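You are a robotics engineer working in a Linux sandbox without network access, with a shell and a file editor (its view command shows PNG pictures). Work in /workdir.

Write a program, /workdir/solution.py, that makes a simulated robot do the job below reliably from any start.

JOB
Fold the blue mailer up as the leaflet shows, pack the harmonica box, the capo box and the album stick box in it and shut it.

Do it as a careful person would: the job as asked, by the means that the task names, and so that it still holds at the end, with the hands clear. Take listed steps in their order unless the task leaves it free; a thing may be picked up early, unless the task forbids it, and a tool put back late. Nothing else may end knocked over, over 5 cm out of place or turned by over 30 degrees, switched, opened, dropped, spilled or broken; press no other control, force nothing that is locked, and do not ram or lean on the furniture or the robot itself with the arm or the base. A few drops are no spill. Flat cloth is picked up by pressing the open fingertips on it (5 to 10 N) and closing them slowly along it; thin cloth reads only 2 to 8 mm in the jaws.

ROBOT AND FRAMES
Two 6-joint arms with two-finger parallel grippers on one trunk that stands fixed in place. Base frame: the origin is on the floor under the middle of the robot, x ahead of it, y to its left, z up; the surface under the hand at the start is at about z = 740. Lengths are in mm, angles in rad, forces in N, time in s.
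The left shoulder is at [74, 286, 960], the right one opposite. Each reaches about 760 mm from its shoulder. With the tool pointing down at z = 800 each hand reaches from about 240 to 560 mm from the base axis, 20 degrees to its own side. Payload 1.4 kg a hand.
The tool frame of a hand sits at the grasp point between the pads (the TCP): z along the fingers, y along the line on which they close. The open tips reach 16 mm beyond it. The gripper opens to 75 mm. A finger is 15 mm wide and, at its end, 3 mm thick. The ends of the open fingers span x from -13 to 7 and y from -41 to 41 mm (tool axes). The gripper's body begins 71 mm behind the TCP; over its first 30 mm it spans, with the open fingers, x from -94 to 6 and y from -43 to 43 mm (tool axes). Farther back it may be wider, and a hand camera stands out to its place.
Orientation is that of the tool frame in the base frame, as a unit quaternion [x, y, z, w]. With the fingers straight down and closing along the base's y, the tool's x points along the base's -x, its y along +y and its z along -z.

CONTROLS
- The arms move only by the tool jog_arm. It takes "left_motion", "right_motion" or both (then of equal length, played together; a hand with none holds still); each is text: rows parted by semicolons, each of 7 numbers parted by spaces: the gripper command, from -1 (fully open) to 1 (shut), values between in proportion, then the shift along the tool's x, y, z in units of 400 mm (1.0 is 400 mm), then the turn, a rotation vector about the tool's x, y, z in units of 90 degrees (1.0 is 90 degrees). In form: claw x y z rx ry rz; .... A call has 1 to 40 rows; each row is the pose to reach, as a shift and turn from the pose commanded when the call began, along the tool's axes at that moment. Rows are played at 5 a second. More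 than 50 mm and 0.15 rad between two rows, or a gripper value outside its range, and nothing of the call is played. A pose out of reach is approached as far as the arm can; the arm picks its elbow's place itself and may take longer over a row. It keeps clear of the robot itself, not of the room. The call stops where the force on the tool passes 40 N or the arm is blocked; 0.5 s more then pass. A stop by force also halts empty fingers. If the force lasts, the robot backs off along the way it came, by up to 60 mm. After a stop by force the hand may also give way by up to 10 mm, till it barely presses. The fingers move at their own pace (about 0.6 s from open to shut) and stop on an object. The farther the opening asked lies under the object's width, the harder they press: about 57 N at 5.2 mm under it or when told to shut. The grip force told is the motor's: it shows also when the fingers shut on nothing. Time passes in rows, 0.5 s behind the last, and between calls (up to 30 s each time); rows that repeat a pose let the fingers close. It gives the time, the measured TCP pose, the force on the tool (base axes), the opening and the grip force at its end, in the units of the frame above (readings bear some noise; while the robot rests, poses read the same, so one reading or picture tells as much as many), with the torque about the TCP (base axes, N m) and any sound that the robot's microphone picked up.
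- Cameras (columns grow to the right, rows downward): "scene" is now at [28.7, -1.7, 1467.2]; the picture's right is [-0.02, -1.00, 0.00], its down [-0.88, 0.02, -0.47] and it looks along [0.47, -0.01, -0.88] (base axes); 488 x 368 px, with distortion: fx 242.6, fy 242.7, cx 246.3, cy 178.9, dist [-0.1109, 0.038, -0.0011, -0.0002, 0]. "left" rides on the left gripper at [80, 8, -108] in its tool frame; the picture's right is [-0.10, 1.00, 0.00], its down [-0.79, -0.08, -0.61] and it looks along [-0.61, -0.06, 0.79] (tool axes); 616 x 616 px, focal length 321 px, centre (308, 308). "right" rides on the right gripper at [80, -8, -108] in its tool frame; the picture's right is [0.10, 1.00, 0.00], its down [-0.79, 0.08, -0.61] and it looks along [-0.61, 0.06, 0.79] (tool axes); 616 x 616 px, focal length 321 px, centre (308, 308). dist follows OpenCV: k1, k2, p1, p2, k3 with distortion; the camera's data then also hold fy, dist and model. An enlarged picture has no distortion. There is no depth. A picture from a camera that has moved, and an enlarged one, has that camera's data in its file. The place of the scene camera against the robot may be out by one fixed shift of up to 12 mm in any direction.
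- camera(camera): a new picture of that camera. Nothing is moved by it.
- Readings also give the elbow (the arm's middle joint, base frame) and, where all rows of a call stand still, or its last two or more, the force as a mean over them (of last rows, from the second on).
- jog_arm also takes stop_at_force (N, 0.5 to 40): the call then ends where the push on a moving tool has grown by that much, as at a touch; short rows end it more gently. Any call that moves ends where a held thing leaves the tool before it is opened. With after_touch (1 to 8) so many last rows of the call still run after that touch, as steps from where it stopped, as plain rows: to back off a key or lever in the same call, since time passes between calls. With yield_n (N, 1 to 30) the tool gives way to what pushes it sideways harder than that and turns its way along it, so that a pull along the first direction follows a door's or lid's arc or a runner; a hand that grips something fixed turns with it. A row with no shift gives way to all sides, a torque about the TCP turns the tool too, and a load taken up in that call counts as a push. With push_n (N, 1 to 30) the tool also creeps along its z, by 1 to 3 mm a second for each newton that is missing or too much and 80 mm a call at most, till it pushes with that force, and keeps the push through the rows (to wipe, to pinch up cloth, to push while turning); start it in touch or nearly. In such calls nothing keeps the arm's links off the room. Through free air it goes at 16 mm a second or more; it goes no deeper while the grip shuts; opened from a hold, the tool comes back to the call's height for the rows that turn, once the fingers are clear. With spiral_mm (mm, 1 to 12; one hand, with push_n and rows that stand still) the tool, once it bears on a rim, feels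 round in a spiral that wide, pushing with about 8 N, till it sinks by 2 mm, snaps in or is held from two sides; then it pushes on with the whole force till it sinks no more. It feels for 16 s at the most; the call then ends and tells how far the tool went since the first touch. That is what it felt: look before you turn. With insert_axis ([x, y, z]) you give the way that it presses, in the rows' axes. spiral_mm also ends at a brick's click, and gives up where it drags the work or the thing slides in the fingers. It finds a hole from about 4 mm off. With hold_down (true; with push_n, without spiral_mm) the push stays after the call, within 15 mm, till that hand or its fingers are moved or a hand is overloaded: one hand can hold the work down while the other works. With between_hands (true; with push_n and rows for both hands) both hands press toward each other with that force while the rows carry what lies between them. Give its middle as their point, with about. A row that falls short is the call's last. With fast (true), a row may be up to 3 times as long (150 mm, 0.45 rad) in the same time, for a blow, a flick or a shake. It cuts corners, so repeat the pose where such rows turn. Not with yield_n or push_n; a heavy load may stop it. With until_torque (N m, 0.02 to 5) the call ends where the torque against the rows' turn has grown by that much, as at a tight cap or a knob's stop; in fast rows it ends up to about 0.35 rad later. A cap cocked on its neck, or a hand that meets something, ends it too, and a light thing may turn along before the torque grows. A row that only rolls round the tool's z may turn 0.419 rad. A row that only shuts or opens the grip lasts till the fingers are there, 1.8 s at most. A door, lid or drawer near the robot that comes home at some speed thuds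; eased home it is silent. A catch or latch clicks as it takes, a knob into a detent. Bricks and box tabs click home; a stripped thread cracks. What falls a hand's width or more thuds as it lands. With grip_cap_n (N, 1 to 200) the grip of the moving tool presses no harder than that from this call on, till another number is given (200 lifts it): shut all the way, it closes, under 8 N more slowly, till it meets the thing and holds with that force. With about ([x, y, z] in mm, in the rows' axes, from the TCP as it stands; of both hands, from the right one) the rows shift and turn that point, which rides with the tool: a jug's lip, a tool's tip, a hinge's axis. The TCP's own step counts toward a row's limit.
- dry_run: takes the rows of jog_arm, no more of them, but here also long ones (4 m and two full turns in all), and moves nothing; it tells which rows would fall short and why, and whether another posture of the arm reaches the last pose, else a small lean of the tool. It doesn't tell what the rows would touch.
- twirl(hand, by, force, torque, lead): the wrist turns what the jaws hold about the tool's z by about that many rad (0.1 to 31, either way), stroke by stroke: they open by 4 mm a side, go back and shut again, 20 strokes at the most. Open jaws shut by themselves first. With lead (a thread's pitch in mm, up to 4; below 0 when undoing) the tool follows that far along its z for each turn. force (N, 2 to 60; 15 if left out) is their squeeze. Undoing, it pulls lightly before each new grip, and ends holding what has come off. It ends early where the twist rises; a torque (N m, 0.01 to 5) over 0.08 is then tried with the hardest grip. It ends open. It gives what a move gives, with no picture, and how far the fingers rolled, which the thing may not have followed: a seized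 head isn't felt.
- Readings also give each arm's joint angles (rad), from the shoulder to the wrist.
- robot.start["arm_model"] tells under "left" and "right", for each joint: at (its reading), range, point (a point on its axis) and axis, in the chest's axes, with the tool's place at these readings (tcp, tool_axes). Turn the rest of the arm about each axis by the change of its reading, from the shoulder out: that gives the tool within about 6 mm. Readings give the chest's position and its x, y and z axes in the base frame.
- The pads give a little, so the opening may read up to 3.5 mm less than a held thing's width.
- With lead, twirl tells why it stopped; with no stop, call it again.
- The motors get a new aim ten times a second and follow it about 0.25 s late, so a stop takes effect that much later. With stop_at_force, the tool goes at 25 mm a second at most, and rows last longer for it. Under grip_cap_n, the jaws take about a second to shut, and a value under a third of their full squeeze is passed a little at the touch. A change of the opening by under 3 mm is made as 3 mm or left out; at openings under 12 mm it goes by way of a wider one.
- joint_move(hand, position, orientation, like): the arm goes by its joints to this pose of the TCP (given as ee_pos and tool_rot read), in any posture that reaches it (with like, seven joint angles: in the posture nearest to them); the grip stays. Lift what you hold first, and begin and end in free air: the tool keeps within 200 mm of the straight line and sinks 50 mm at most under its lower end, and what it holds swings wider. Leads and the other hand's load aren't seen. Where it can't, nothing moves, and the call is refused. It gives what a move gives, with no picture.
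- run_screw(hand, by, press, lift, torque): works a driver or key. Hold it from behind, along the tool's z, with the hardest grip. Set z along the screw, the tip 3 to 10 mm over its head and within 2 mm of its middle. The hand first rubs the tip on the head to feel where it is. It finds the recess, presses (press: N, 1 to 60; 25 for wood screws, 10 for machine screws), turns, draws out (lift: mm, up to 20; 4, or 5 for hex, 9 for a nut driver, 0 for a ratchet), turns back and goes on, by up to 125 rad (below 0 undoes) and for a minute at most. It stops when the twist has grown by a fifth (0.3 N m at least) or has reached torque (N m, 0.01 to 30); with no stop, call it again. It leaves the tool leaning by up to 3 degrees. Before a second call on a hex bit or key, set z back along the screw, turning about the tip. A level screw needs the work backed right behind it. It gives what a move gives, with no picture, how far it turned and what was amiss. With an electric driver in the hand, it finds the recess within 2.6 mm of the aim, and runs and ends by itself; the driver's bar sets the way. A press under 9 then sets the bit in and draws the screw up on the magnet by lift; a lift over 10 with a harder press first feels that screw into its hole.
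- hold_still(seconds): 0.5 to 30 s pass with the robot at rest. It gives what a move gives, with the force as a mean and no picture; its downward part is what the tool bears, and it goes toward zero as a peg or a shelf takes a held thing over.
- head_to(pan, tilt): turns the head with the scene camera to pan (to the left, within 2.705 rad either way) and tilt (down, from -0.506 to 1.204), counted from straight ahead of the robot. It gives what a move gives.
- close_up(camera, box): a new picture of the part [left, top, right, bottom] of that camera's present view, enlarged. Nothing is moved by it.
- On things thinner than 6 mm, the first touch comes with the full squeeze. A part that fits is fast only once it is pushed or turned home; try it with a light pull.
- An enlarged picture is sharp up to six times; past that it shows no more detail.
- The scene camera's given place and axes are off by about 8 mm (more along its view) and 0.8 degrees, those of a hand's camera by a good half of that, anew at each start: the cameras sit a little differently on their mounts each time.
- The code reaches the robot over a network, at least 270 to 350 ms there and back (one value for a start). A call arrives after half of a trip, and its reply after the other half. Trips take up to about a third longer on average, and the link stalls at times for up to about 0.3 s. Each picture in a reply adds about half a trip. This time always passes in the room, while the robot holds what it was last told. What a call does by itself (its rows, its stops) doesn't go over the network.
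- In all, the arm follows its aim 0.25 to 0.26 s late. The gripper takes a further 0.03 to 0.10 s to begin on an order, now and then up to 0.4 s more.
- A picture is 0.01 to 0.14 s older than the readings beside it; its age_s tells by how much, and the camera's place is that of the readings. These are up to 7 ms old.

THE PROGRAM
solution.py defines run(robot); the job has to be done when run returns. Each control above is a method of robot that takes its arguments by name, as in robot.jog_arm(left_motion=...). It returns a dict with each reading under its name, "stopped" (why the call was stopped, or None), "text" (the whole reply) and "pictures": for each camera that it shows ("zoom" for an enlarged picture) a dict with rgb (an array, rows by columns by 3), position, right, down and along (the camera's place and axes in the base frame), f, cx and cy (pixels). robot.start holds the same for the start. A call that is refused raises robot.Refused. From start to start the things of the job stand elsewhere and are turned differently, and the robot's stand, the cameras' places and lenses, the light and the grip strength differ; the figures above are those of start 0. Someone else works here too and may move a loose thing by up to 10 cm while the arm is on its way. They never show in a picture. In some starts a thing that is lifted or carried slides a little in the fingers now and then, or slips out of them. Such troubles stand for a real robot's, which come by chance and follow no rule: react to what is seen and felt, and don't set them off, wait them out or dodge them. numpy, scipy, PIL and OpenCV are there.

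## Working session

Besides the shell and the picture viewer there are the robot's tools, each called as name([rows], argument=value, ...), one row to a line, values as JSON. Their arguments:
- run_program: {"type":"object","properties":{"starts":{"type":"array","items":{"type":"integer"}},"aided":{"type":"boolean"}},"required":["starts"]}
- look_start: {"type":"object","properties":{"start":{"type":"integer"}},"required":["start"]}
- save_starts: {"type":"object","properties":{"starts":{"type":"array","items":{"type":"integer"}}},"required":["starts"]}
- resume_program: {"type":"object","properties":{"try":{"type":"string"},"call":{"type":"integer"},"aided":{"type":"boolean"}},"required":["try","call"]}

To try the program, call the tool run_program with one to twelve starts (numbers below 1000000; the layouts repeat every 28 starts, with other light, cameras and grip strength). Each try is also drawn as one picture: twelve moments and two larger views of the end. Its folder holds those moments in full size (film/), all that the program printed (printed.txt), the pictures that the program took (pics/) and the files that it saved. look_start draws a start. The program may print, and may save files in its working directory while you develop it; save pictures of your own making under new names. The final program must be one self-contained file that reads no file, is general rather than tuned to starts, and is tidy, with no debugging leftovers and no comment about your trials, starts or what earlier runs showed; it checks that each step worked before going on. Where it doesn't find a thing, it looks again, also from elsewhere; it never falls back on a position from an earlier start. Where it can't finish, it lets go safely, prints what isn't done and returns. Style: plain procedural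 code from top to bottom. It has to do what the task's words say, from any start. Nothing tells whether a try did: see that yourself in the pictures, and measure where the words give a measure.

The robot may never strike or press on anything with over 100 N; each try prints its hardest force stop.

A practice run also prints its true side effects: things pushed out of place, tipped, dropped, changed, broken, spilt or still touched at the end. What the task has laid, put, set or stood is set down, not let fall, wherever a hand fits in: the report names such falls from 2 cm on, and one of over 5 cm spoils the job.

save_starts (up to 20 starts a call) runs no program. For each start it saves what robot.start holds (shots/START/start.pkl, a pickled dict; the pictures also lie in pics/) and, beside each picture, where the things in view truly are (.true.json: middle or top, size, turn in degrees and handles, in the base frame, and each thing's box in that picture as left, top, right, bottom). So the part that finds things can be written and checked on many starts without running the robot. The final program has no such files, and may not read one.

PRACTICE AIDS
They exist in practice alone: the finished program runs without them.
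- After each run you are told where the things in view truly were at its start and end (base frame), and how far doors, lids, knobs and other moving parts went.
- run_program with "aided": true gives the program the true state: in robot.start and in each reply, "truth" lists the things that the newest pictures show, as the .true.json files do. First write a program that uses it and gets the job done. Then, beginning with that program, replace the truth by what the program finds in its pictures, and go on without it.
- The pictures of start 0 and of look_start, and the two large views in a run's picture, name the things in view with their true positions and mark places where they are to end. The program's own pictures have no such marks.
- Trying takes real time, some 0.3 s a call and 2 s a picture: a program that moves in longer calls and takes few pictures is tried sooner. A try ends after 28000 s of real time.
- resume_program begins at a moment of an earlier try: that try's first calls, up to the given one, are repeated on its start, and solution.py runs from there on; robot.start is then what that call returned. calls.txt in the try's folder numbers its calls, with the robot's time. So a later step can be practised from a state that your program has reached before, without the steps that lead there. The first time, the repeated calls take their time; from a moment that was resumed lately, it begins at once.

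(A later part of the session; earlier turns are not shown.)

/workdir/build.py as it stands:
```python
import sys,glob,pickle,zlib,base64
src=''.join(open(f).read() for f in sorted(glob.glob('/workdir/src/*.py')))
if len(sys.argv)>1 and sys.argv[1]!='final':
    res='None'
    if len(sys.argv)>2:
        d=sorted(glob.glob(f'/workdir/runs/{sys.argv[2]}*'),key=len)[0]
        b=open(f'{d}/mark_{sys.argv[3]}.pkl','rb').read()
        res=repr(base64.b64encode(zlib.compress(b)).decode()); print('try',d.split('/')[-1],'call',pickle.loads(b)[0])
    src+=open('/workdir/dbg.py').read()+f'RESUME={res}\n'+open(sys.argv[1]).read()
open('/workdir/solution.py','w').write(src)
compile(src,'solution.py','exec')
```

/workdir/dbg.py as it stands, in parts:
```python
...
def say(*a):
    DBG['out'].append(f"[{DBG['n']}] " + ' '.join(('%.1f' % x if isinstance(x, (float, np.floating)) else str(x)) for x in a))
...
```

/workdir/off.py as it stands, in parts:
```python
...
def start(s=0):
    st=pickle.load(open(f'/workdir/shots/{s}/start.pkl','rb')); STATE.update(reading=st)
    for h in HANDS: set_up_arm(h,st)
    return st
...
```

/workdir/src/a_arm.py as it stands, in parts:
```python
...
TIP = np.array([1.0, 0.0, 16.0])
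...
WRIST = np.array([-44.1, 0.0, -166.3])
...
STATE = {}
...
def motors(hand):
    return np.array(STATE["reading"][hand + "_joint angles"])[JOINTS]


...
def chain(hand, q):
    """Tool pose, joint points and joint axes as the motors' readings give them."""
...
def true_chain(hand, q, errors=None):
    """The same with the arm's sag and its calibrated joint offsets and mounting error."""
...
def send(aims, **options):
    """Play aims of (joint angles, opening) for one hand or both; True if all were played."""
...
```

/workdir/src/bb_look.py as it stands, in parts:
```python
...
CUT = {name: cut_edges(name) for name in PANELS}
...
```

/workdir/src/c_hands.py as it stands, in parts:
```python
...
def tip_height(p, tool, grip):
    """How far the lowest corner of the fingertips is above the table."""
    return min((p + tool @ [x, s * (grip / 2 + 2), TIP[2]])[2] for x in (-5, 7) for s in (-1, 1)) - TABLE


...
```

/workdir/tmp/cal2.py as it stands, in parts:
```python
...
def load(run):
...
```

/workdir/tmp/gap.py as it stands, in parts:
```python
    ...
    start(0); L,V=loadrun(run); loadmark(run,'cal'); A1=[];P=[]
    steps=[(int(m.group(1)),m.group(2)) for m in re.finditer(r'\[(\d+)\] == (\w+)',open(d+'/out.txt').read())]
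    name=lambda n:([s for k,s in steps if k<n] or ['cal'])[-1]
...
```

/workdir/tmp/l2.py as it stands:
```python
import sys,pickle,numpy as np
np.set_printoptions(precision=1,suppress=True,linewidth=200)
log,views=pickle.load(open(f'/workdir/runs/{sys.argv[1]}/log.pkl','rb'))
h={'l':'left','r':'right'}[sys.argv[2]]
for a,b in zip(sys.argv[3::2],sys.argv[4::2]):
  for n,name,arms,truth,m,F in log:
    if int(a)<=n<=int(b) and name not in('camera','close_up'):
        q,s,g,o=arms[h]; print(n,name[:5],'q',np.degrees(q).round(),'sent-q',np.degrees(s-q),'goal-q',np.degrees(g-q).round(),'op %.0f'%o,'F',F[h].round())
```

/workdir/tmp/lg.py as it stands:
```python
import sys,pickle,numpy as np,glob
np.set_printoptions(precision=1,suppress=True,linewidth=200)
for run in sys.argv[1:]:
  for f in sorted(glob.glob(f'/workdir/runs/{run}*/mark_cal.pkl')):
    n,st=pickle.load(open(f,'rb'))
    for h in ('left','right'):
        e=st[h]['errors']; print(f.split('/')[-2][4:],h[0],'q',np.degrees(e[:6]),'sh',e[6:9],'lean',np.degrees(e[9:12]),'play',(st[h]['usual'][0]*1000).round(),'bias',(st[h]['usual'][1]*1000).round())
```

```bash
cd /workdir && cat > tmp/l4.py <<'E'
import sys,pickle,numpy as np,cv2,glob
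src=''.join(open(f).read() for f in sorted(glob.glob('/workdir/src/*.py'))); exec(src)
np.set_printoptions(precision=0,suppress=True,linewidth=200)
run=sys.argv[1]; h={'l':'left','r':'right'}[sys.argv[2]]
log,views=pickle.load(open(f'/workdir/runs/{run}/log.pkl','rb'))
n,st=pickle.load(open(f'/workdir/runs/{run}/mark_cal.pkl','rb')); STATE.update(st); print('edge',st['edge'])
for a,b in zip(sys.argv[3::2],sys.argv[4::2]):
  for n,name,arms,truth,m,F in log:
    if int(a)<=n<=int(b) and name not in('camera','close_up'):
        q,s,g,o=arms[h]; p,R,pts,d=true_chain(h,q); pg,Rg=true_chain(h,g)[:2]
        body=p+np.array([(x,y,-71) for x in(-94,6) for y in(-50,50)])@R.T
        print(n,'tip',p+R@TIP,'h %.0f'%tip_height(p,R,o),'goal h %.0f'%tip_height(pg,Rg,o),'cam',p+R@[93,0,-126],'body',body[body[:,2].argmin()],'wrist',p+R@WRIST,'J4',pts[3],'F',F[h])
E
python3 tmp/l4.py 075_start137 r 243 252 354 368; grep -l "blocked" runs/0[67]*/out.txt | while read f; do echo -n "$f:$(awk '/MARK cal/{exit} /STOP.*blocked/{n++} END{print n+0}' $f) "; done | sed 's/runs\///g; s/\/out.txt//g'
```

```text
edge 184.0
243 tip [410.  51. 774.] h 31 goal h 26 cam [347. -85. 852.] body [431. -46. 786.] wrist [485. -79. 886.] J4 [462. -91. 961.] F [-0.  1. -1.]
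244 tip [506. -15. 796.] h 53 goal h 26 cam [ 456. -164.  858.] body [ 540. -109.  803.] wrist [ 590. -143.  905.] J4 [ 586. -143.  988.] F [-2. -0.  4.]
245 tip [483. -21. 775.] h 32 goal h 26 cam [ 441. -167.  848.] body [ 518. -115.  781.] wrist [ 579. -144.  879.] J4 [ 584. -142.  962.] F [-1. -1.  4.]
246 tip [486. -25. 769.] h 26 goal h 26 cam [ 443. -168.  848.] body [ 521. -119.  780.] wrist [ 580. -144.  880.] J4 [ 585. -141.  963.] F [-6. -1.  3.]
247 tip [482. -28. 766.] h 23 goal h 26 cam [ 439. -172.  843.] body [ 515. -122.  774.] wrist [ 577. -150.  872.] J4 [ 584. -146.  955.] F [-13.  -3.   6.]
248 tip [469. -33. 749.] h -5 goal h 15 cam [ 431. -175.  833.] body [595. -89. 754.] wrist [ 571. -153.  851.] J4 [ 583. -148.  933.] F [-23.  -4.   9.]
249 tip [513. -27. 783.] h 30 goal h 15 cam [ 459. -168.  860.] body [ 546. -120.  803.] wrist [ 589. -141.  912.] J4 [ 585. -141.  995.] F [-0. -0. -1.]
250 tip [498. -47. 766.] h 13 goal h 77 cam [ 450. -188.  847.] body [ 532. -140.  783.] wrist [ 585. -161.  888.] J4 [ 589. -159.  971.] F [-1.  0.  0.]
251 tip [494. -47. 761.] h 6 goal h 77 cam [ 447. -194.  831.] body [ 525. -143.  765.] wrist [ 586. -177.  861.] J4 [ 595. -174.  943.] F [ 3. -0.  1.]
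252 tip [503. -49. 765.] h 11 goal h 77 cam [ 453. -193.  839.] body [ 535. -144.  777.] wrist [ 589. -171.  879.] J4 [ 593. -169.  962.] F [-1. -1.  3.]
354 tip [326.  70. 832.] h 84 goal h 95 cam [346. -81. 906.] body [276.   9. 894.] wrist [ 308.   10. 1009.] J4 [ 287.  -18. 1079.] F [-1. -1.  1.]
355 tip [311.  73. 759.] h 5 goal h 13 cam [288. -78. 833.] body [237.  19. 800.] wrist [228.  19. 919.] J4 [210. -22. 980.] F [ -8. -10.  19.]
356 tip [313.  83. 760.] h 6 goal h 13 cam [291. -71. 828.] body [239.  27. 800.] wrist [231.  22. 918.] J4 [212. -20. 978.] F [-8. -9. 16.]
357 tip [313.  82. 760.] h 5 goal h 5 cam [291. -71. 827.] body [239.  27. 799.] wrist [231.  22. 917.] J4 [212. -20. 978.] F [1. 1. 0.]
358 tip [311.  82. 755.] h 1 goal h -1 cam [287. -72. 820.] body [237.  28. 795.] wrist [231.  21. 913.] J4 [212. -21. 973.] F [-12. -13.  29.]
359 tip [318.  88. 764.] h 9 goal h 8 cam [291. -67. 827.] body [242.  33. 801.] wrist [233.  25. 920.] J4 [214. -19. 979.] F [0. 0. 0.]
360 tip [319.  87. 765.] h 10 goal h 10 cam [292. -67. 827.] body [243.  33. 802.] wrist [234.  25. 920.] J4 [215. -19. 979.] F [-0. -0. -0.]
361 tip [320.  90. 760.] h 6 goal h 8 cam [294. -65. 823.] body [245.  35. 797.] wrist [235.  26. 915.] J4 [215. -17. 974.] F [-1. -1.  0.]
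362 tip [335.  96. 759.] h 5 goal h 6 cam [312. -60. 821.] body [261.  39. 796.] wrist [252.  30. 914.] J4 [230. -13. 973.] F [-3. -3.  4.]
363 tip [340.  96. 768.] h 13 goal h 12 cam [317. -60. 830.] body [266.  39. 805.] wrist [257.  31. 923.] J4 [235. -12. 982.] F [ 1.  0. -1.]
364 tip [342.  95. 768.] h 14 goal h 14 cam [318. -60. 831.] body [267.  39. 806.] wrist [258.  30. 924.] J4 [236. -12. 983.] F [-0.  1. -1.]
365 tip [342.  95. 768.] h 14 goal h 14 cam [318. -60. 831.] body [267.  39. 806.] wrist [258.  30. 924.] J4 [236. -12. 983.] F [-0.  0. -0.]
366 tip [366. 102. 758.] h 6 goal h 95 cam [343. -52. 823.] body [290.  41. 783.] wrist [258.  36. 897.] J4 [235. -10. 952.] F [1. 2. 0.]
367 tip [367. 101. 757.] h 5 goal h 5 cam [343. -53. 822.] body [291.  41. 782.] wrist [259.  36. 896.] J4 [236. -10. 952.] F [ 1.  2. -0.]
368 tip [391. -72. 836.] h 92 goal h 97 cam [ 415. -232.  886.] body [ 345. -141.  892.] wrist [ 384. -156. 1004.] J4 [ 361. -167. 1077.] F [-1. -0.  0.]
065_start1:0 065_start3:0 065_start6:0 066_start25:4 072_start46:0 075_start137:6 
```

```bash
cd /workdir && sed -i "s/(st\[h\]\['usual'\]\[0\]\*1000)/(st[h]['play']*1000)/; s/(st\[h\]\['usual'\]\[1\]\*1000)/(st[h]['bias']*1000)/" tmp/lg.py && python3 tmp/lg.py 066_start25 066_start3 066_start5 066_start11 | cut -c1-120; grep -v STOP runs/066_start25/out.txt | cut -c1-170 | head -24; python3 tmp/l2.py 066_start25 r 5 30; python3 - <<'E'
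import pickle,glob
for s in (0,1,3,5,25):
    d=pickle.load(open(f'/workdir/shots/{s}/start.pkl','rb')); print(s,d['chest position'],d['chest axes'][0],d['right_ee_pos'],d['head pan, tilt'])
E
```

```text
start25 l q [-0.4  0.3 -0.4  1.6  0.4 -2.7] sh [-2.6  2.9 -0.4] lean [-0.3 -0.9  0.2] play [ 9. 17. 11.  9. 13. 12.] bia
start25 r q [-0.   0.7  0.3  8.6 -2.4 -2.1] sh [31.2 -6.9  2.7] lean [-0.1  0.  -0. ] play [ 7. 22. 40.  2. 13. 11.] bia
start3 l q [-0.5  0.4 -0.6  2.8 -0.3  0.9] sh [-3.8  1.5 -0.3] lean [-0.2 -0.5  0.3] play [ 9. 17. 13. 12. 13. 11.] bias
start3 r q [ 0.2  0.2 -1.8 -3.  -1.2  1.1] sh [-24.4  -4.2   0.4] lean [-0.  -0.6  0.1] play [ 8. 26. 11. 11. 11. 12.] b
start5 l q [ 0.7 -0.2 -0.1 -1.1  2.4 -2.2] sh [ 7.3 -2.8  1.4] lean [-0.1 -0.5 -0.4] play [ 8. 22. 14. 12. 12. 12.] bias
start5 r q [-0.2 -0.   0.2  2.3 -0.8 -2.2] sh [16.8  2.5 -3.6] lean [-0.  -1.4 -0.1] play [ 8. 24. 13.  9. 12. 11.] bias
start11 l q [-0.4 -0.1 -0.   1.7 -1.2 -0.7] sh [  8.4 -11.2  -0.4] lean [ 0.1 -0.7  0.2] play [ 8. 17. 13.  9. 12. 10.] 
start11 r q [ 0.3 -0.5 -0.4  0.3  0.3  1.3] sh [  5.4 -13.9   0.2] lean [ 0.  -0.3  0.2] play [ 8. 29. 12. 14. 14. 12.] 
[9]   >> stopped in row 18 (right hand): the arm was blocked; the commanded pose is now the measured one
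[10]   >> stopped in row 17 (right hand): the arm was blocked; the commanded pose is now the measured one
[13]   >> stopped in row 17 (right hand): the arm was blocked; the commanded pose is now the measured one
[14]   >> stopped in row 19 (right hand): the arm was blocked; the commanded pose is now the measured one
[44] MARK cal
[45] look q=0.1 (300,292,17) err [-0.3 -0.2 -0. ] lid=-0+0
[45] == loosen left wing 1.0 t=125
[60]   end loosen  0.3  llw=16
[61] look q=0.1 (300,292,17) err [-0.4  0.4  0.2] lid=0+0 lw=16+1
[61] == loosen right inner 1.0 t=166
[76]   end loosen  0.3  llw=16
[77] look q=0.1 (300,292,17) err [-0.4 -0.1  0.1] lid=0+0 lw=16+1 ri=16-5
[77] == slide_flat [320. 290. -60.] t=210
[80]   >> stopped in row 4 (right hand): the arm was blocked; the commanded pose is now the measured one
[89]   >> stopped in row 7 (right hand): the arm was blocked; the commanded pose is now the measured one
[89]   end slide_flat    llw=16 riw=17 | off [-4  3 -2] tilt 0
[91] look q=0.1 (320,295,29) err [-0.2  0.   0.6] lid=0+0 lw=16+1 ri=17-4
[91] == loosen front 1.0 t=248
[107]   end loosen  0.3  fw=14 llw=16
[108] look q=0.1 (319,295,29) err [-1.1 -0.6  0.5] front=14-2 lid=-0+0 lw=16+1 ri=17-2
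[108] == slide_flat [ 290.  350. -105.] t=291
[111]   >> stopped in row 4 (right hand): the arm was blocked; the commanded pose is now the measured one
[122]   >> right hand out of reach, approached as far as the arm can: row 2 (row 2: the arm would meet the robot's body; short by 16.0 mm and 0.035 rad)
[125]   >> stopped in row 5 (right hand): the arm was blocked; the commanded pose is now the measured one
5 jog_a q [61. 65. 28. 52. 91. -0.] sent-q [ 0.5 -0.3 -6.1 -0.9 -0.4  0.7] goal-q [ 0. -2. -5. -0. -1.  0.] op 0 F [ -9. -16.  -5.]
7 jog_a q [ 49.  63.  41.  60.  58. -66.] sent-q [-0.3 -1.  -0.1  0.3 -1.  -0.4] goal-q [ 0. -0. -2. -0. -0.  0.] op 0 F [ 0.  1. -0.]
9 jog_a q [67. 66. 41. 30. 81.  2.] sent-q [ 0.4 -1.5  0.  -0.5  0.9  0.5] goal-q [-0. -1. -2.  0.  0. -0.] op 0 F [ 2.  4. -0.]
10 jog_a q [ 72.  68.  43.   6. 122.  66.] sent-q [ 0.5 -0.3  0.7 -1.5  0.8  1. ] goal-q [ 0. -0. -1. -1.  0.  0.] op 0 F [ 0. -0.  0.]
11 jog_a q [50. 62. 49. 39. 53.  3.] sent-q [-0.4  0.1 -0.8  0.5 -0.9 -0.6] goal-q [-0.  1. -2.  0. -0. -0.] op 0 F [-2. -2. -0.]
13 jog_a q [56. 63. 43. 23. 68. 66.] sent-q [ 0.4 -1.   0.5 -1.2  0.7  0.6] goal-q [-0. -1.  3. -0. -0. -0.] op 0 F [-0. -1. -0.]
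14 jog_a q [ 70.  67.  38.  26. 120.  -9.] sent-q [ 0.3 -0.8  0.9 -1.   0.5 -0.9] goal-q [-0. -1.  4. -1. -0. -0.] op 0 F [1. 1. 0.]
15 jog_a q [62. 49. 57. 35. 93. 33.] sent-q [-0.4 -1.7  0.4  1.1 -0.8  0.6] goal-q [-0. -1. -1.  1.  0. -0.] op 0 F [2. 3. 0.]
17 jog_a q [ 64.  67.  26.  15.  85. -26.] sent-q [ 0.4  2.5 -3.5  1.4 -1.  -0.7] goal-q [-0.  3. -1.  2. -0. -0.] op 0 F [-1. -3. -0.]
19 jog_a q [57. 58. 44. 28. 94.  4.] sent-q [-0.4 -2.9  2.7 -0.2  0.6  0.6] goal-q [-0. -2.  1. -1. -0. -0.] op 0 F [2. 3. 0.]
21 jog_a q [57. 59. 20. 42. 94.  4.] sent-q [-0.3  4.4 -3.9  5.9  0.6  0.8] goal-q [ 0.  3. -1.  5. -0.  0.] op 0 F [-1. -2.  0.]
22 jog_a q [-37.   9.  92.  75.  90. -29.] sent-q [-0.2 -1.3  1.   0.  -0.7 -0.5] goal-q [ 0.  0. -1. -0.  0.  0.] op 0 F [ 1. -1.  1.]
23 jog_a q [-37.   9.  92.  75.  90. -29.] sent-q [-0.2 -1.3  0.9  0.  -0.6 -0.5] goal-q [ 0.  0. -1. -0.  0.  0.] op 0 F [ 1. -1.  1.]
25 jog_a q [-37.   8.  92.  75.  90. -29.] sent-q [-0.2 -1.2  0.9  0.  -0.6 -0.5] goal-q [ 0.  0. -1. -0.  0.  0.] op 0 F [ 1. -1.  1.]
27 jog_a q [-37.   8.  92.  75.  90. -29.] sent-q [-0.2 -1.2  0.8  0.  -0.6 -0.5] goal-q [ 0.  0. -1. -0.  0.  0.] op 0 F [ 1. -1.  0.]
29 jog_a q [-37.   8.  92.  75.  90. -29.] sent-q [-0.2 -1.1  0.8  0.  -0.6 -0.4] goal-q [ 0.  0. -1. -0.  0.  0.] op 0 F [ 1. -1.  0.]
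0 [0.0, 0.0, 959.9] [1.0, -0.0004, 0.0] [370.5, -193.1, 950.7] [-0.023, 1.086]
1 [0.1, -0.0, 960.0] [1.0, -0.0004, 0.0] [304.7, -133.0, 1001.4] [-0.04, 1.112]
3 [0.1, 0.1, 960.0] [1.0, -0.0004, 0.0] [306.4, -132.0, 950.9] [0.072, 1.051]
5 [0.1, -0.0, 960.0] [1.0, -0.0004, 0.0] [356.8, -387.9, 950.8] [-0.311, 1.189]
25 [-0.1, -0.1, 960.0] [1.0, -0.0004, 0.0] [323.8, -76.0, 950.8] [0.173, 1.175]
```

```bash
cd /workdir
cat > e2.py <<'E'
def show(tag,h='right'):
    r=STATE['reading']; q=motors(h); p=chain(h,STATE[h]['sent'])[0]
    say(tag,'q',np.degrees(q).round(),'sent-q',np.degrees(STATE[h]['sent']-q),'dp',p-np.array(r[h+'_ee_pos']),'F',np.array(r[h+'_ft_force']).round())
def raw(q,n,rest,h='right'):
    q=np.radians(q); q0=STATE[h]['sent'].copy()
    ok=send({h:[(q0+(q-q0)*(i+1)/n,0.0) for i in range(n)]+[(q,0.0)]*rest}); 
    say('   ok' if ok else '   CUT','want-q',np.degrees(q-motors(h))); show('')
def mark(name): pass
def experiment():
    raw([18,45,70,40,37,-8],25,4)
    for j3,j4 in ((55,48),(45,55),(38,60),(30,68),(22,75),(45,55)):
        raw([18,55,j3,j4,37,-8],4,4)
    say('--- fast radial')
    raw([18,62,20,76,40,-10],2,2); raw([18,55,45,55,37,-8],2,2)
    say('--- cal poses')
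    raw([62,45,60,35,93,30],14,4)
    raw([62,55,50,25,95,-68],18,4); raw([62,55,50,25,95,-68],1,4); raw([62,55,50,25,95,-68],1,14)
    raw([56,50,48,25,94,4],30,4); raw([56,50,48,25,94,4],1,4)
    raw([70,52,60,16,119,-8],6,10); raw([70,52,60,16,119,-8],1,4)
    say('--- pitch')
    for j4 in (0,-20,-40,20,60): raw([40,20,100,j4,90,0],14,4); raw([40,20,100,j4,90,0],1,2)
    print('done')
E
python3 build.py e2.py
```

```text
(no output)
```

run_program(starts=[25,3], aided=false)

```text
start 25: the program ran to its end; ended at 92 s after 29 calls; force stops 0; side effects: none; picture: runs/076_start25/film.png
truly, at the start (base frame, mm): blue mailer middle [311.0, 284.0, 741.0], turned -73.0 degrees; harmonica box middle [272.0, -109.0, 756.0], turned 64.0 degrees; blue mailer inside top [315.0, 285.0, 743.0], turned -73.0 degrees; capo box middle [336.0, -141.0, 756.0], turned 64.0 degrees; album stick box middle [401.0, -172.0, 756.0], turned 64.0 degrees; order board middle [336.0, -141.0, 744.0], turned 64.0 degrees; blue mailer right inner wall middle [374.0, 74.0, 741.0], turned to 0.0 degrees (shut 90.0, open 0.0); blue mailer right front ear middle [257.0, 136.0, 741.0], turned to -0.0 degrees (shut 90.0, open 0.0); blue mailer right outer wall middle [351.0, 150.0, 741.0], turned to -0.0 degrees (shut 90.0, open 0.0); blue mailer front wall middle [220.0, 257.0, 741.0], turned to 0.0 degrees (shut 90.0, open 0.0); blue mailer right wall top middle [363.0, 112.0, 741.0], turned to 0.0 degrees (shut 90.0, open 0.0); blue mailer right back ear middle [438.0, 190.0, 741.0], turned to 0.0 degrees (shut 90.0, open 0.0); blue mailer back wall middle [403.0, 311.0, 741.0], turned to -0.0 degrees (shut 90.0, open 0.0); blue mailer left front ear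 middle [185.0, 378.0, 741.0], turned to -0.0 degrees (shut 90.0, open 0.0); blue mailer left outer wall middle [271.0, 418.0, 741.0], turned to -0.0 degrees (shut 90.0, open 0.0); blue mailer right lid wing middle [527.0, 224.0, 741.0], turned to 0.0 degrees (shut 90.0, open 0.0)
truly, at the end (base frame, mm): blue mailer middle [311.0, 284.0, 741.0], turned -73.0 degrees; harmonica box middle [272.0, -109.0, 756.0], turned 64.0 degrees; blue mailer inside top [315.0, 285.0, 743.0], turned -73.0 degrees; capo box middle [336.0, -141.0, 756.0], turned 64.0 degrees; album stick box middle [401.0, -172.0, 756.0], turned 64.0 degrees; order board middle [336.0, -141.0, 744.0], turned 64.0 degrees; blue mailer left inner wall middle [248.0, 494.0, 741.0], turned to 0.0 degrees (shut 90.0, open 0.0); blue mailer left wall top middle [259.0, 456.0, 741.0], turned to 0.0 degrees (shut 90.0, open 0.0); blue mailer right inner wall middle [374.0, 74.0, 741.0], turned to 0.0 degrees (shut 90.0, open 0.0); blue mailer left outer wall middle [271.0, 418.0, 741.0], turned to -0.0 degrees (shut 90.0, open 0.0); blue mailer left back ear middle [365.0, 432.0, 741.0], turned to 0.0 degrees (shut 90.0, open 0.0); blue mailer right wall top middle [363.0, 112.0, 741.0], turned to 0.0 degrees (shut 90.0, open 0.0); blue mailer left front ear middle [185.0, 378.0, 741.0], turned to -0.0 degrees (shut 90.0, open 0.0); blue mailer right front ear middle [257.0, 136.0, 741.0], turned to -0.0 degrees (shut 90.0, open 0.0); blue mailer left lid wing middle [458.0, 453.0, 741.0], turned to 0.0 degrees (shut 90.0, open 0.0); blue mailer right outer wall middle [351.0, 150.0, 741.0], turned to -0.0 degrees (shut 90.0, open 0.0)
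truly, parts that move: blue mailer right inner wall turns from 90 (shut) to 0 (open) degrees: 0 at the start, 0 to 0 on the way, 0 at the end; blue mailer right front ear turns from 90 (shut) to 0 (open) degrees: -0 at the start, -0 to -0 on the way, -0 at the end; blue mailer right outer wall turns from 90 (shut) to 0 (open) degrees: -0 at the start, -0 to -0 on the way, -0 at the end; blue mailer front wall turns from 90 (shut) to 0 (open) degrees: 0 at the start, 0 to 0 on the way, 0 at the end; blue mailer right wall top turns from 90 (shut) to 0 (open) degrees: 0 at the start, 0 to 0 on the way, 0 at the end; blue mailer right back ear turns from 90 (shut) to 0 (open) degrees: 0 at the start, 0 to 0 on the way, 0 at the end; blue mailer back wall turns from 90 (shut) to 0 (open) degrees: -0 at the start, -0 to -0 on the way, -0 at the end; blue mailer left front ear turns from 90 (shut) to 0 (open) degrees: -0 at the start, -0 to -0 on the way, -0 at the end
done

start 3: the program ran to its end; ended at 88 s after 29 calls; force stops 0; side effects: none; picture: runs/076_start3/film.png
truly, at the start (base frame, mm): blue mailer middle [303.0, 217.0, 741.0], turned -84.0 degrees; harmonica box middle [395.0, -142.0, 756.0], turned -33.0 degrees; blue mailer inside top [307.0, 218.0, 743.0], turned -84.0 degrees; capo box middle [356.0, -202.0, 756.0], turned -33.0 degrees; album stick box middle [317.0, -262.0, 756.0], turned -33.0 degrees; order board middle [356.0, -202.0, 744.0], turned -33.0 degrees; blue mailer right inner wall middle [328.0, 0.0, 741.0], turned to 0.0 degrees (shut 90.0, open 0.0); blue mailer right wall top middle [324.0, 39.0, 741.0], turned to 0.0 degrees (shut 90.0, open 0.0); blue mailer front wall middle [209.0, 207.0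, 741.0], turned to 0.0 degrees (shut 90.0, open 0.0); blue mailer right outer wall middle [319.0, 78.0, 741.0], turned to -0.0 degrees (shut 90.0, open 0.0); blue mailer right front ear middle [224.0, 81.0, 741.0], turned to -0.0 degrees (shut 90.0, open 0.0); blue mailer back wall middle [398.0, 228.0, 741.0], turned to -0.0 degrees (shut 90.0, open 0.0); blue mailer right back ear middle [411.0, 102.0, 741.0], turned to 0.0 degrees (shut 90.0, open 0.0); blue mailer left outer wall middle [287.0, 357.0, 741.0], turned to -0.0 degrees (shut 90.0, open 0.0); blue mailer left front ear middle [195.0, 332.0, 741.0], turned to -0.0 degrees (shut 90.0, open 0.0); blue mailer left back ear middle [383.0, 354.0, 741.0], turned to 0.0 degrees (shut 90.0, open 0.0)
truly, at the end (base frame, mm): blue mailer middle [303.0, 217.0, 741.0], turned -84.0 degrees; harmonica box middle [395.0, -142.0, 756.0], turned -33.0 degrees; blue mailer inside top [307.0, 218.0, 743.0], turned -84.0 degrees; capo box middle [356.0, -202.0, 756.0], turned -33.0 degrees; album stick box middle [317.0, -262.0, 756.0], turned -33.0 degrees; blue mailer right inner wall middle [328.0, 0.0, 741.0], turned to 0.0 degrees (shut 90.0, open 0.0); order board middle [356.0, -202.0, 744.0], turned -33.0 degrees; blue mailer right wall top middle [324.0, 39.0, 741.0], turned to 0.0 degrees (shut 90.0, open 0.0); blue mailer right outer wall middle [319.0, 78.0, 741.0], turned to -0.0 degrees (shut 90.0, open 0.0); blue mailer right front ear middle [224.0, 81.0, 741.0], turned to -0.0 degrees (shut 90.0, open 0.0); blue mailer left inner wall middle [279.0, 435.0, 741.0], turned to 0.0 degrees (shut 90.0, open 0.0); blue mailer left wall top middle [283.0, 396.0, 741.0], turned to 0.0 degrees (shut 90.0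, open 0.0); blue mailer right back ear middle [411.0, 102.0, 741.0], turned to 0.0 degrees (shut 90.0, open 0.0); blue mailer left outer wall middle [287.0, 357.0, 741.0], turned to -0.0 degrees (shut 90.0, open 0.0); blue mailer left back ear middle [383.0, 354.0, 741.0], turned to 0.0 degrees (shut 90.0, open 0.0); blue mailer left front ear middle [195.0, 332.0, 741.0], turned to -0.0 degrees (shut 90.0, open 0.0)
truly, parts that move: blue mailer right inner wall turns from 90 (shut) to 0 (open) degrees: 0 at the start, 0 to 0 on the way, 0 at the end; blue mailer right wall top turns from 90 (shut) to 0 (open) degrees: 0 at the start, 0 to 0 on the way, 0 at the end; blue mailer front wall turns from 90 (shut) to 0 (open) degrees: 0 at the start, 0 to 0 on the way, 0 at the end; blue mailer right outer wall turns from 90 (shut) to 0 (open) degrees: -0 at the start, -0 to -0 on the way, -0 at the end; blue mailer right front ear turns from 90 (shut) to 0 (open) degrees: -0 at the start, -0 to -0 on the way, -0 at the end; blue mailer back wall turns from 90 (shut) to 0 (open) degrees: -0 at the start, -0 to -0 on the way, -0 at the end; blue mailer right back ear turns from 90 (shut) to 0 (open) degrees: 0 at the start, 0 to 0 on the way, 0 at the end; blue mailer left outer wall turns from 90 (shut) to 0 (open) degrees: -0 at the start, -0 to -0 on the way, -0 at the end
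done
```

```bash
cd /workdir; for s in 25 3; do echo == $s; grep -v STOP runs/076_start$s/out.txt | sed 's/; the commanded.*//' | awk '/want-q/{w=$0; sub(/want-q.*/,"",w); next} /sent-q/{sub(/^\[[0-9]*\] */,""); print w, $0; next} {print}' | cut -c1-170; done
```

```text
== 25
[3]    ok  q [18. 44. 70. 41. 38. -9.] sent-q [ 0.2  0.9 -0.  -1.2 -1.2  0.8] dp [-0.2  4.6 -4. ] F [-2.  0.  0.]
[4]    ok  q [18. 54. 56. 48. 38. -9.] sent-q [ 0.3  1.  -0.5 -0.  -1.   0.6] dp [-2.3  4.1 -4.1] F [-3. -1.  0.]
[5]    ok  q [18. 54. 45. 55. 38. -9.] sent-q [ 0.3  0.5  0.4 -0.2 -0.9  0.7] dp [-3.9  3.9 -3.9] F [ 0. -1.  0.]
[6]    ok  q [18. 54. 39. 59. 38. -9.] sent-q [ 0.3  0.8 -1.3  0.5 -0.9  0.8] dp [-1.7  4.5  0.8] F [-0.  0. -0.]
[7]   >> stopped in row 8 (right hand): the arm was blocked
[7]    CUT  q [18. 55. 42. 59. 38. -9.] sent-q [0. 0. 0. 0. 0. 0.] dp [-0.3  0.2 -0.1] F [ 1. -0. -1.]
[8]   >> stopped in row 6 (right hand): the arm was blocked
[8]    CUT  q [18. 51. 39. 59. 38. -9.] sent-q [0. 0. 0. 0. 0. 0.] dp [-0.2 -0.4 -0.3] F [-2. -1. -1.]
[9]    ok  q [18. 54. 44. 56. 38. -8.] sent-q [ 0.2  1.3  1.4 -0.9 -0.7  0.5] dp [ -3.4   2.  -16.3] F [-0. -1.  2.]
[9] --- fast radial
[10]   >> stopped in row 4 (right hand): the arm was blocked
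[10]    CUT  q [18. 59. 39. 58. 39. -9.] sent-q [0. 0. 0. 0. 0. 0.] dp [-0.1  0.2 -0.1] F [-3. -2. -2.]
[11]    ok  q [18. 55. 42. 56. 38. -9.] sent-q [ 0.2 -0.4  3.4 -0.5 -0.9  0.7] dp [-10.4   0.8 -11.4] F [4. 0. 0.]
[11] --- cal poses
[12]    ok  q [63. 45. 60. 33. 95. 28.] sent-q [-0.5  0.3  0.   1.7 -1.8  2.3] dp [-4.3 -4.2 -6.2] F [2. 3. 1.]
[13]    ok  q [ 62.  51.  53.  23.  96. -70.] sent-q [-0.3  3.7 -2.9  2.2 -1.2  1.7] dp [  0.1   1.5 -28.3] F [-3. -3.  0.]
[14]    ok  q [ 62.  51.  53.  23.  96. -70.] sent-q [-0.3  3.7 -2.8  2.2 -1.2  1.7] dp [  0.1   1.4 -28.4] F [-2. -2. -1.]
[15]    ok  q [ 62.  51.  53.  23.  96. -70.] sent-q [-0.3  3.6 -2.8  2.2 -1.2  1.7] dp [ -0.1   1.2 -28.6] F [-2. -3. -1.]
[16]   >> stopped in row 34 (right hand): the arm was blocked
[16]    CUT  q [57. 49. 50. 22. 96.  1.] sent-q [0. 0. 0. 0. 0. 0.] dp [-0.1 -0.   0.3] F [ 0. -0.  1.]
[17]    ok  q [56. 49. 49. 24. 95.  3.] sent-q [-0.4  0.9 -0.9  0.6 -0.7  0.6] dp [ 2.1 -0.5 -5.1] F [-2. -2. -2.]
[18]   >> stopped in row 16 (right hand): the arm was blocked
[18]    CUT  q [ 70.  53.  60.  17. 118.  -7.] sent-q [0. 0. 0. 0. 0. 0.] dp [-0.1 -0.2  0.2] F [-1. -0. -1.]
[19]   >> stopped in row 5 (right hand): the arm was blocked
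[19]    CUT  q [ 70.  53.  60.  17. 118.  -7.] sent-q [0. 0. 0. 0. 0. 0.] dp [ 0.1 -0.1  0.7] F [ 1. -2. -0.]
[19] --- pitch
[20]    ok  q [40. 21. 99.  1. 91. -1.] sent-q [-0.1 -1.5  1.  -1.  -0.7  0.7] dp [-2.  -0.1  9.9] F [ 2.  2. -1.]
[21]    ok  q [40. 21. 99.  1. 91. -1.] sent-q [-0.1 -1.5  0.9 -1.  -0.7  0.7] dp [-2.  -0.   9.9] F [2. 2. 1.]
[22]   >> stopped in row 18 (right hand): the arm was blocked
[22]    CUT  q [ 40.  21. 100. -19.  91.  -1.] sent-q [0. 0. 0. 0. 0. 0.] dp [-0.1  0.2  0.1] F [-0.  1.  0.]
[23]   >> stopped in row 3 (right hand): the arm was blocked
[23]    CUT  q [ 40.  21. 100. -19.  90.  -1.] sent-q [0. 0. 0. 0. 0. 0.] dp [-0.2  0.2  0. ] F [ 0.  0. -1.]
[24]   >> stopped in row 18 (right hand): the arm was blocked
[24]    CUT  q [ 40.  21. 100. -39.  91.  -1.] sent-q [0. 0. 0. 0. 0. 0.] dp [ 0.1 -0.4  0.5] F [ 0. -0.  1.]
[25]   >> stopped in row 3 (right hand): the arm was blocked
[25]    CUT  q [ 40.  21. 100. -39.  91.  -1.] sent-q [0. 0. 0. 0. 0. 0.] dp [ 0.1 -0.5  0.4] F [-0. -1. -0.]
[26]    ok  q [ 40.  21. 100.  19.  90.   1.] sent-q [-0.3 -1.3  0.4  0.8  0.4 -0.5] dp [-0.7 -6.1  5.9] F [ 1.  1. -1.]
[27]    ok  q [ 40.  21. 100.  19.  90.   1.] sent-q [-0.3 -1.3  0.4  0.8  0.4 -0.5] dp [-0.7 -6.   5.8] F [ 2.  1. -2.]
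[28]    ok  q [ 40.  21. 100.  60.  90.   0.] sent-q [-0.4 -1.2  0.4  0.3  0.4 -0.4] dp [ 0.5 -4.5  4.7] F [1. 1. 0.]
[29]    ok  q [ 40.  21. 100.  60.  90.   0.] sent-q [-0.4 -1.1  0.4  0.3  0.4 -0.4] dp [ 0.5 -4.5  4.6] F [1. 1. 0.]
== 3
[3]    ok  q [18. 44. 71. 41. 38. -8.] sent-q [ 0.   1.2 -1.  -0.8 -1.1  0.5] dp [ 3.6  3.6 -1.7] F [-3.  1.  0.]
[4]    ok  q [18. 54. 56. 47. 38. -8.] sent-q [ 0.1  1.4 -1.2  1.1 -0.8  0.2] dp [-1.7  1.4 -5.2] F [-2. -0. -0.]
[5]    ok  q [18. 55. 46. 54. 38. -8.] sent-q [ 0.   0.2 -0.8  1.  -0.6  0.1] dp [-1.7  0.9  2.8] F [-1.  0. -0.]
[6]    ok  q [18. 56. 39. 59. 37. -8.] sent-q [ 0.1 -1.3 -0.9  0.8 -0.5  0.1] dp [-1.4  1.  16.7] F [-1.  0. -1.]
[7]    ok  q [18. 56. 33. 66. 37. -8.] sent-q [ 0.1 -0.7 -2.7  2.2 -0.5  0.1] dp [-3.3  0.8 19.1] F [ 0.  1. -2.]
[8]    ok  q [18. 58. 18. 76. 38. -8.] sent-q [ 0.  -2.8  3.8 -0.9 -0.6 -0.1] dp [-6.  -0.6  7.7] F [ 1.  0. -0.]
[9]    ok  q [18. 54. 47. 54. 37. -8.] sent-q [ 0.   1.4 -2.1  1.3 -0.4  0.1] dp [ 0.9  1.1 -2.2] F [-4.  0. -1.]
[9] --- fast radial
[10]    ok  q [18. 63. 21. 76. 39. -9.] sent-q [ 0.  -0.5 -0.8  0.5  0.6 -0.8] dp [ 1.1 -1.8  6.5] F [2. 1. 1.]
[11]    ok  q [18. 54. 47. 54. 38. -8.] sent-q [ 0.   0.9 -2.3  1.3 -1.2  0.3] dp [0.5 2.7 5. ] F [-2. -1. -1.]
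[11] --- cal poses
[12]    ok  q [62. 47. 60. 36. 92. 29.] sent-q [ 0.  -1.6  0.2 -0.5  0.6  0.6] dp [ 2.4  1.3 15.3] F [2. 4. 0.]
[13]    ok  q [ 62.  54.  51.  26.  95. -67.] sent-q [-0.1  1.3 -0.8 -1.3  0.4 -0.6] dp [ 4.6  3.9 -4.4] F [-1. -4. -1.]
[14]    ok  q [ 62.  54.  51.  26.  95. -67.] sent-q [-0.1  1.3 -0.7 -1.3  0.4 -0.5] dp [ 4.4  3.8 -4.6] F [-2. -4. -1.]
[15]    ok  q [ 62.  54.  51.  26.  95. -67.] sent-q [-0.1  1.3 -0.6 -1.3  0.4 -0.5] dp [ 4.2  3.6 -4.8] F [-1. -4. -1.]
[16]    ok  q [56. 52. 49. 26. 94.  3.] sent-q [-0.4 -1.7 -0.6 -0.6 -0.2  0.8] dp [ 4.9  0.5 24.6] F [ 0.  1. -0.]
[17]    ok  q [56. 52. 49. 26. 94.  3.] sent-q [-0.4 -1.7 -0.6 -0.6 -0.2  0.8] dp [ 4.7  0.5 24.2] F [ 2.  1. -0.]
[18]    ok  q [ 70.  50.  60.  17. 118.  -7.] sent-q [-0.   1.6  0.1 -0.5  0.7 -0.6] dp [  1.8  -1.3 -14.6] F [0. 0. 1.]
[19]    ok  q [ 70.  50.  60.  17. 118.  -7.] sent-q [-0.   1.5  0.  -0.5  0.7 -0.6] dp [  1.8  -1.2 -14.3] F [-0.  0. -0.]
[19] --- pitch
[20]    ok  q [40. 21. 99.  1. 91. -1.] sent-q [-0.2 -1.2  0.8 -1.  -0.5  0.7] dp [-0.4 -0.2  8.8] F [1. 1. 1.]
[21]    ok  q [40. 21. 99.  1. 91. -1.] sent-q [-0.2 -1.2  0.8 -1.  -0.5  0.7] dp [-0.3 -0.2  8.8] F [ 2.  2. -1.]
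[22]    ok  q [ 40.  21.  99. -19.  90.  -0.] sent-q [-0.1 -1.2  0.6 -0.9 -0.2  0.2] dp [-0.9 -2.1 10.2] F [2. 2. 0.]
[23]    ok  q [ 40.  21.  99. -19.  90.  -0.] sent-q [-0.1 -1.2  0.6 -0.9 -0.2  0.2] dp [-0.8 -2.  10.3] F [2. 2. 1.]
[24]    ok  q [ 40.  21. 100. -39.  90.   0.] sent-q [-0.1 -1.1  0.5 -1.3 -0.3 -0.3] dp [-2.5 -3.  12.8] F [ 2.  1. -1.]
[25]    ok  q [ 40.  21. 100. -39.  90.   0.] sent-q [-0.1 -1.1  0.5 -1.3 -0.3 -0.3] dp [-2.5 -3.  12.7] F [ 1.  1. -1.]
[26]    ok  q [ 40.  21. 100.  19.  90.  -0.] sent-q [-0.1 -1.1  0.4  1.  -0.4  0.4] dp [-4.4 -3.1  3.8] F [0. 1. 0.]
[27]    ok  q [ 40.  21. 100.  19.  90.  -0.] sent-q [-0.1 -1.1  0.4  1.  -0.3  0.4] dp [-4.4 -3.1  3.8] F [ 2.  2. -1.]
[28]    ok  q [ 40.  21. 100.  59.  90.  -1.] sent-q [ 0.  -1.1  0.4  0.6 -0.3  0.6] dp [-3.3 -0.6  4.7] F [1. 1. 0.]
[29]    ok  q [ 40.  21. 100.  59.  90.  -1.] sent-q [ 0.  -1.1  0.4  0.6 -0.3  0.5] dp [-3.3 -0.6  4.6] F [ 2. -0. -0.]
```

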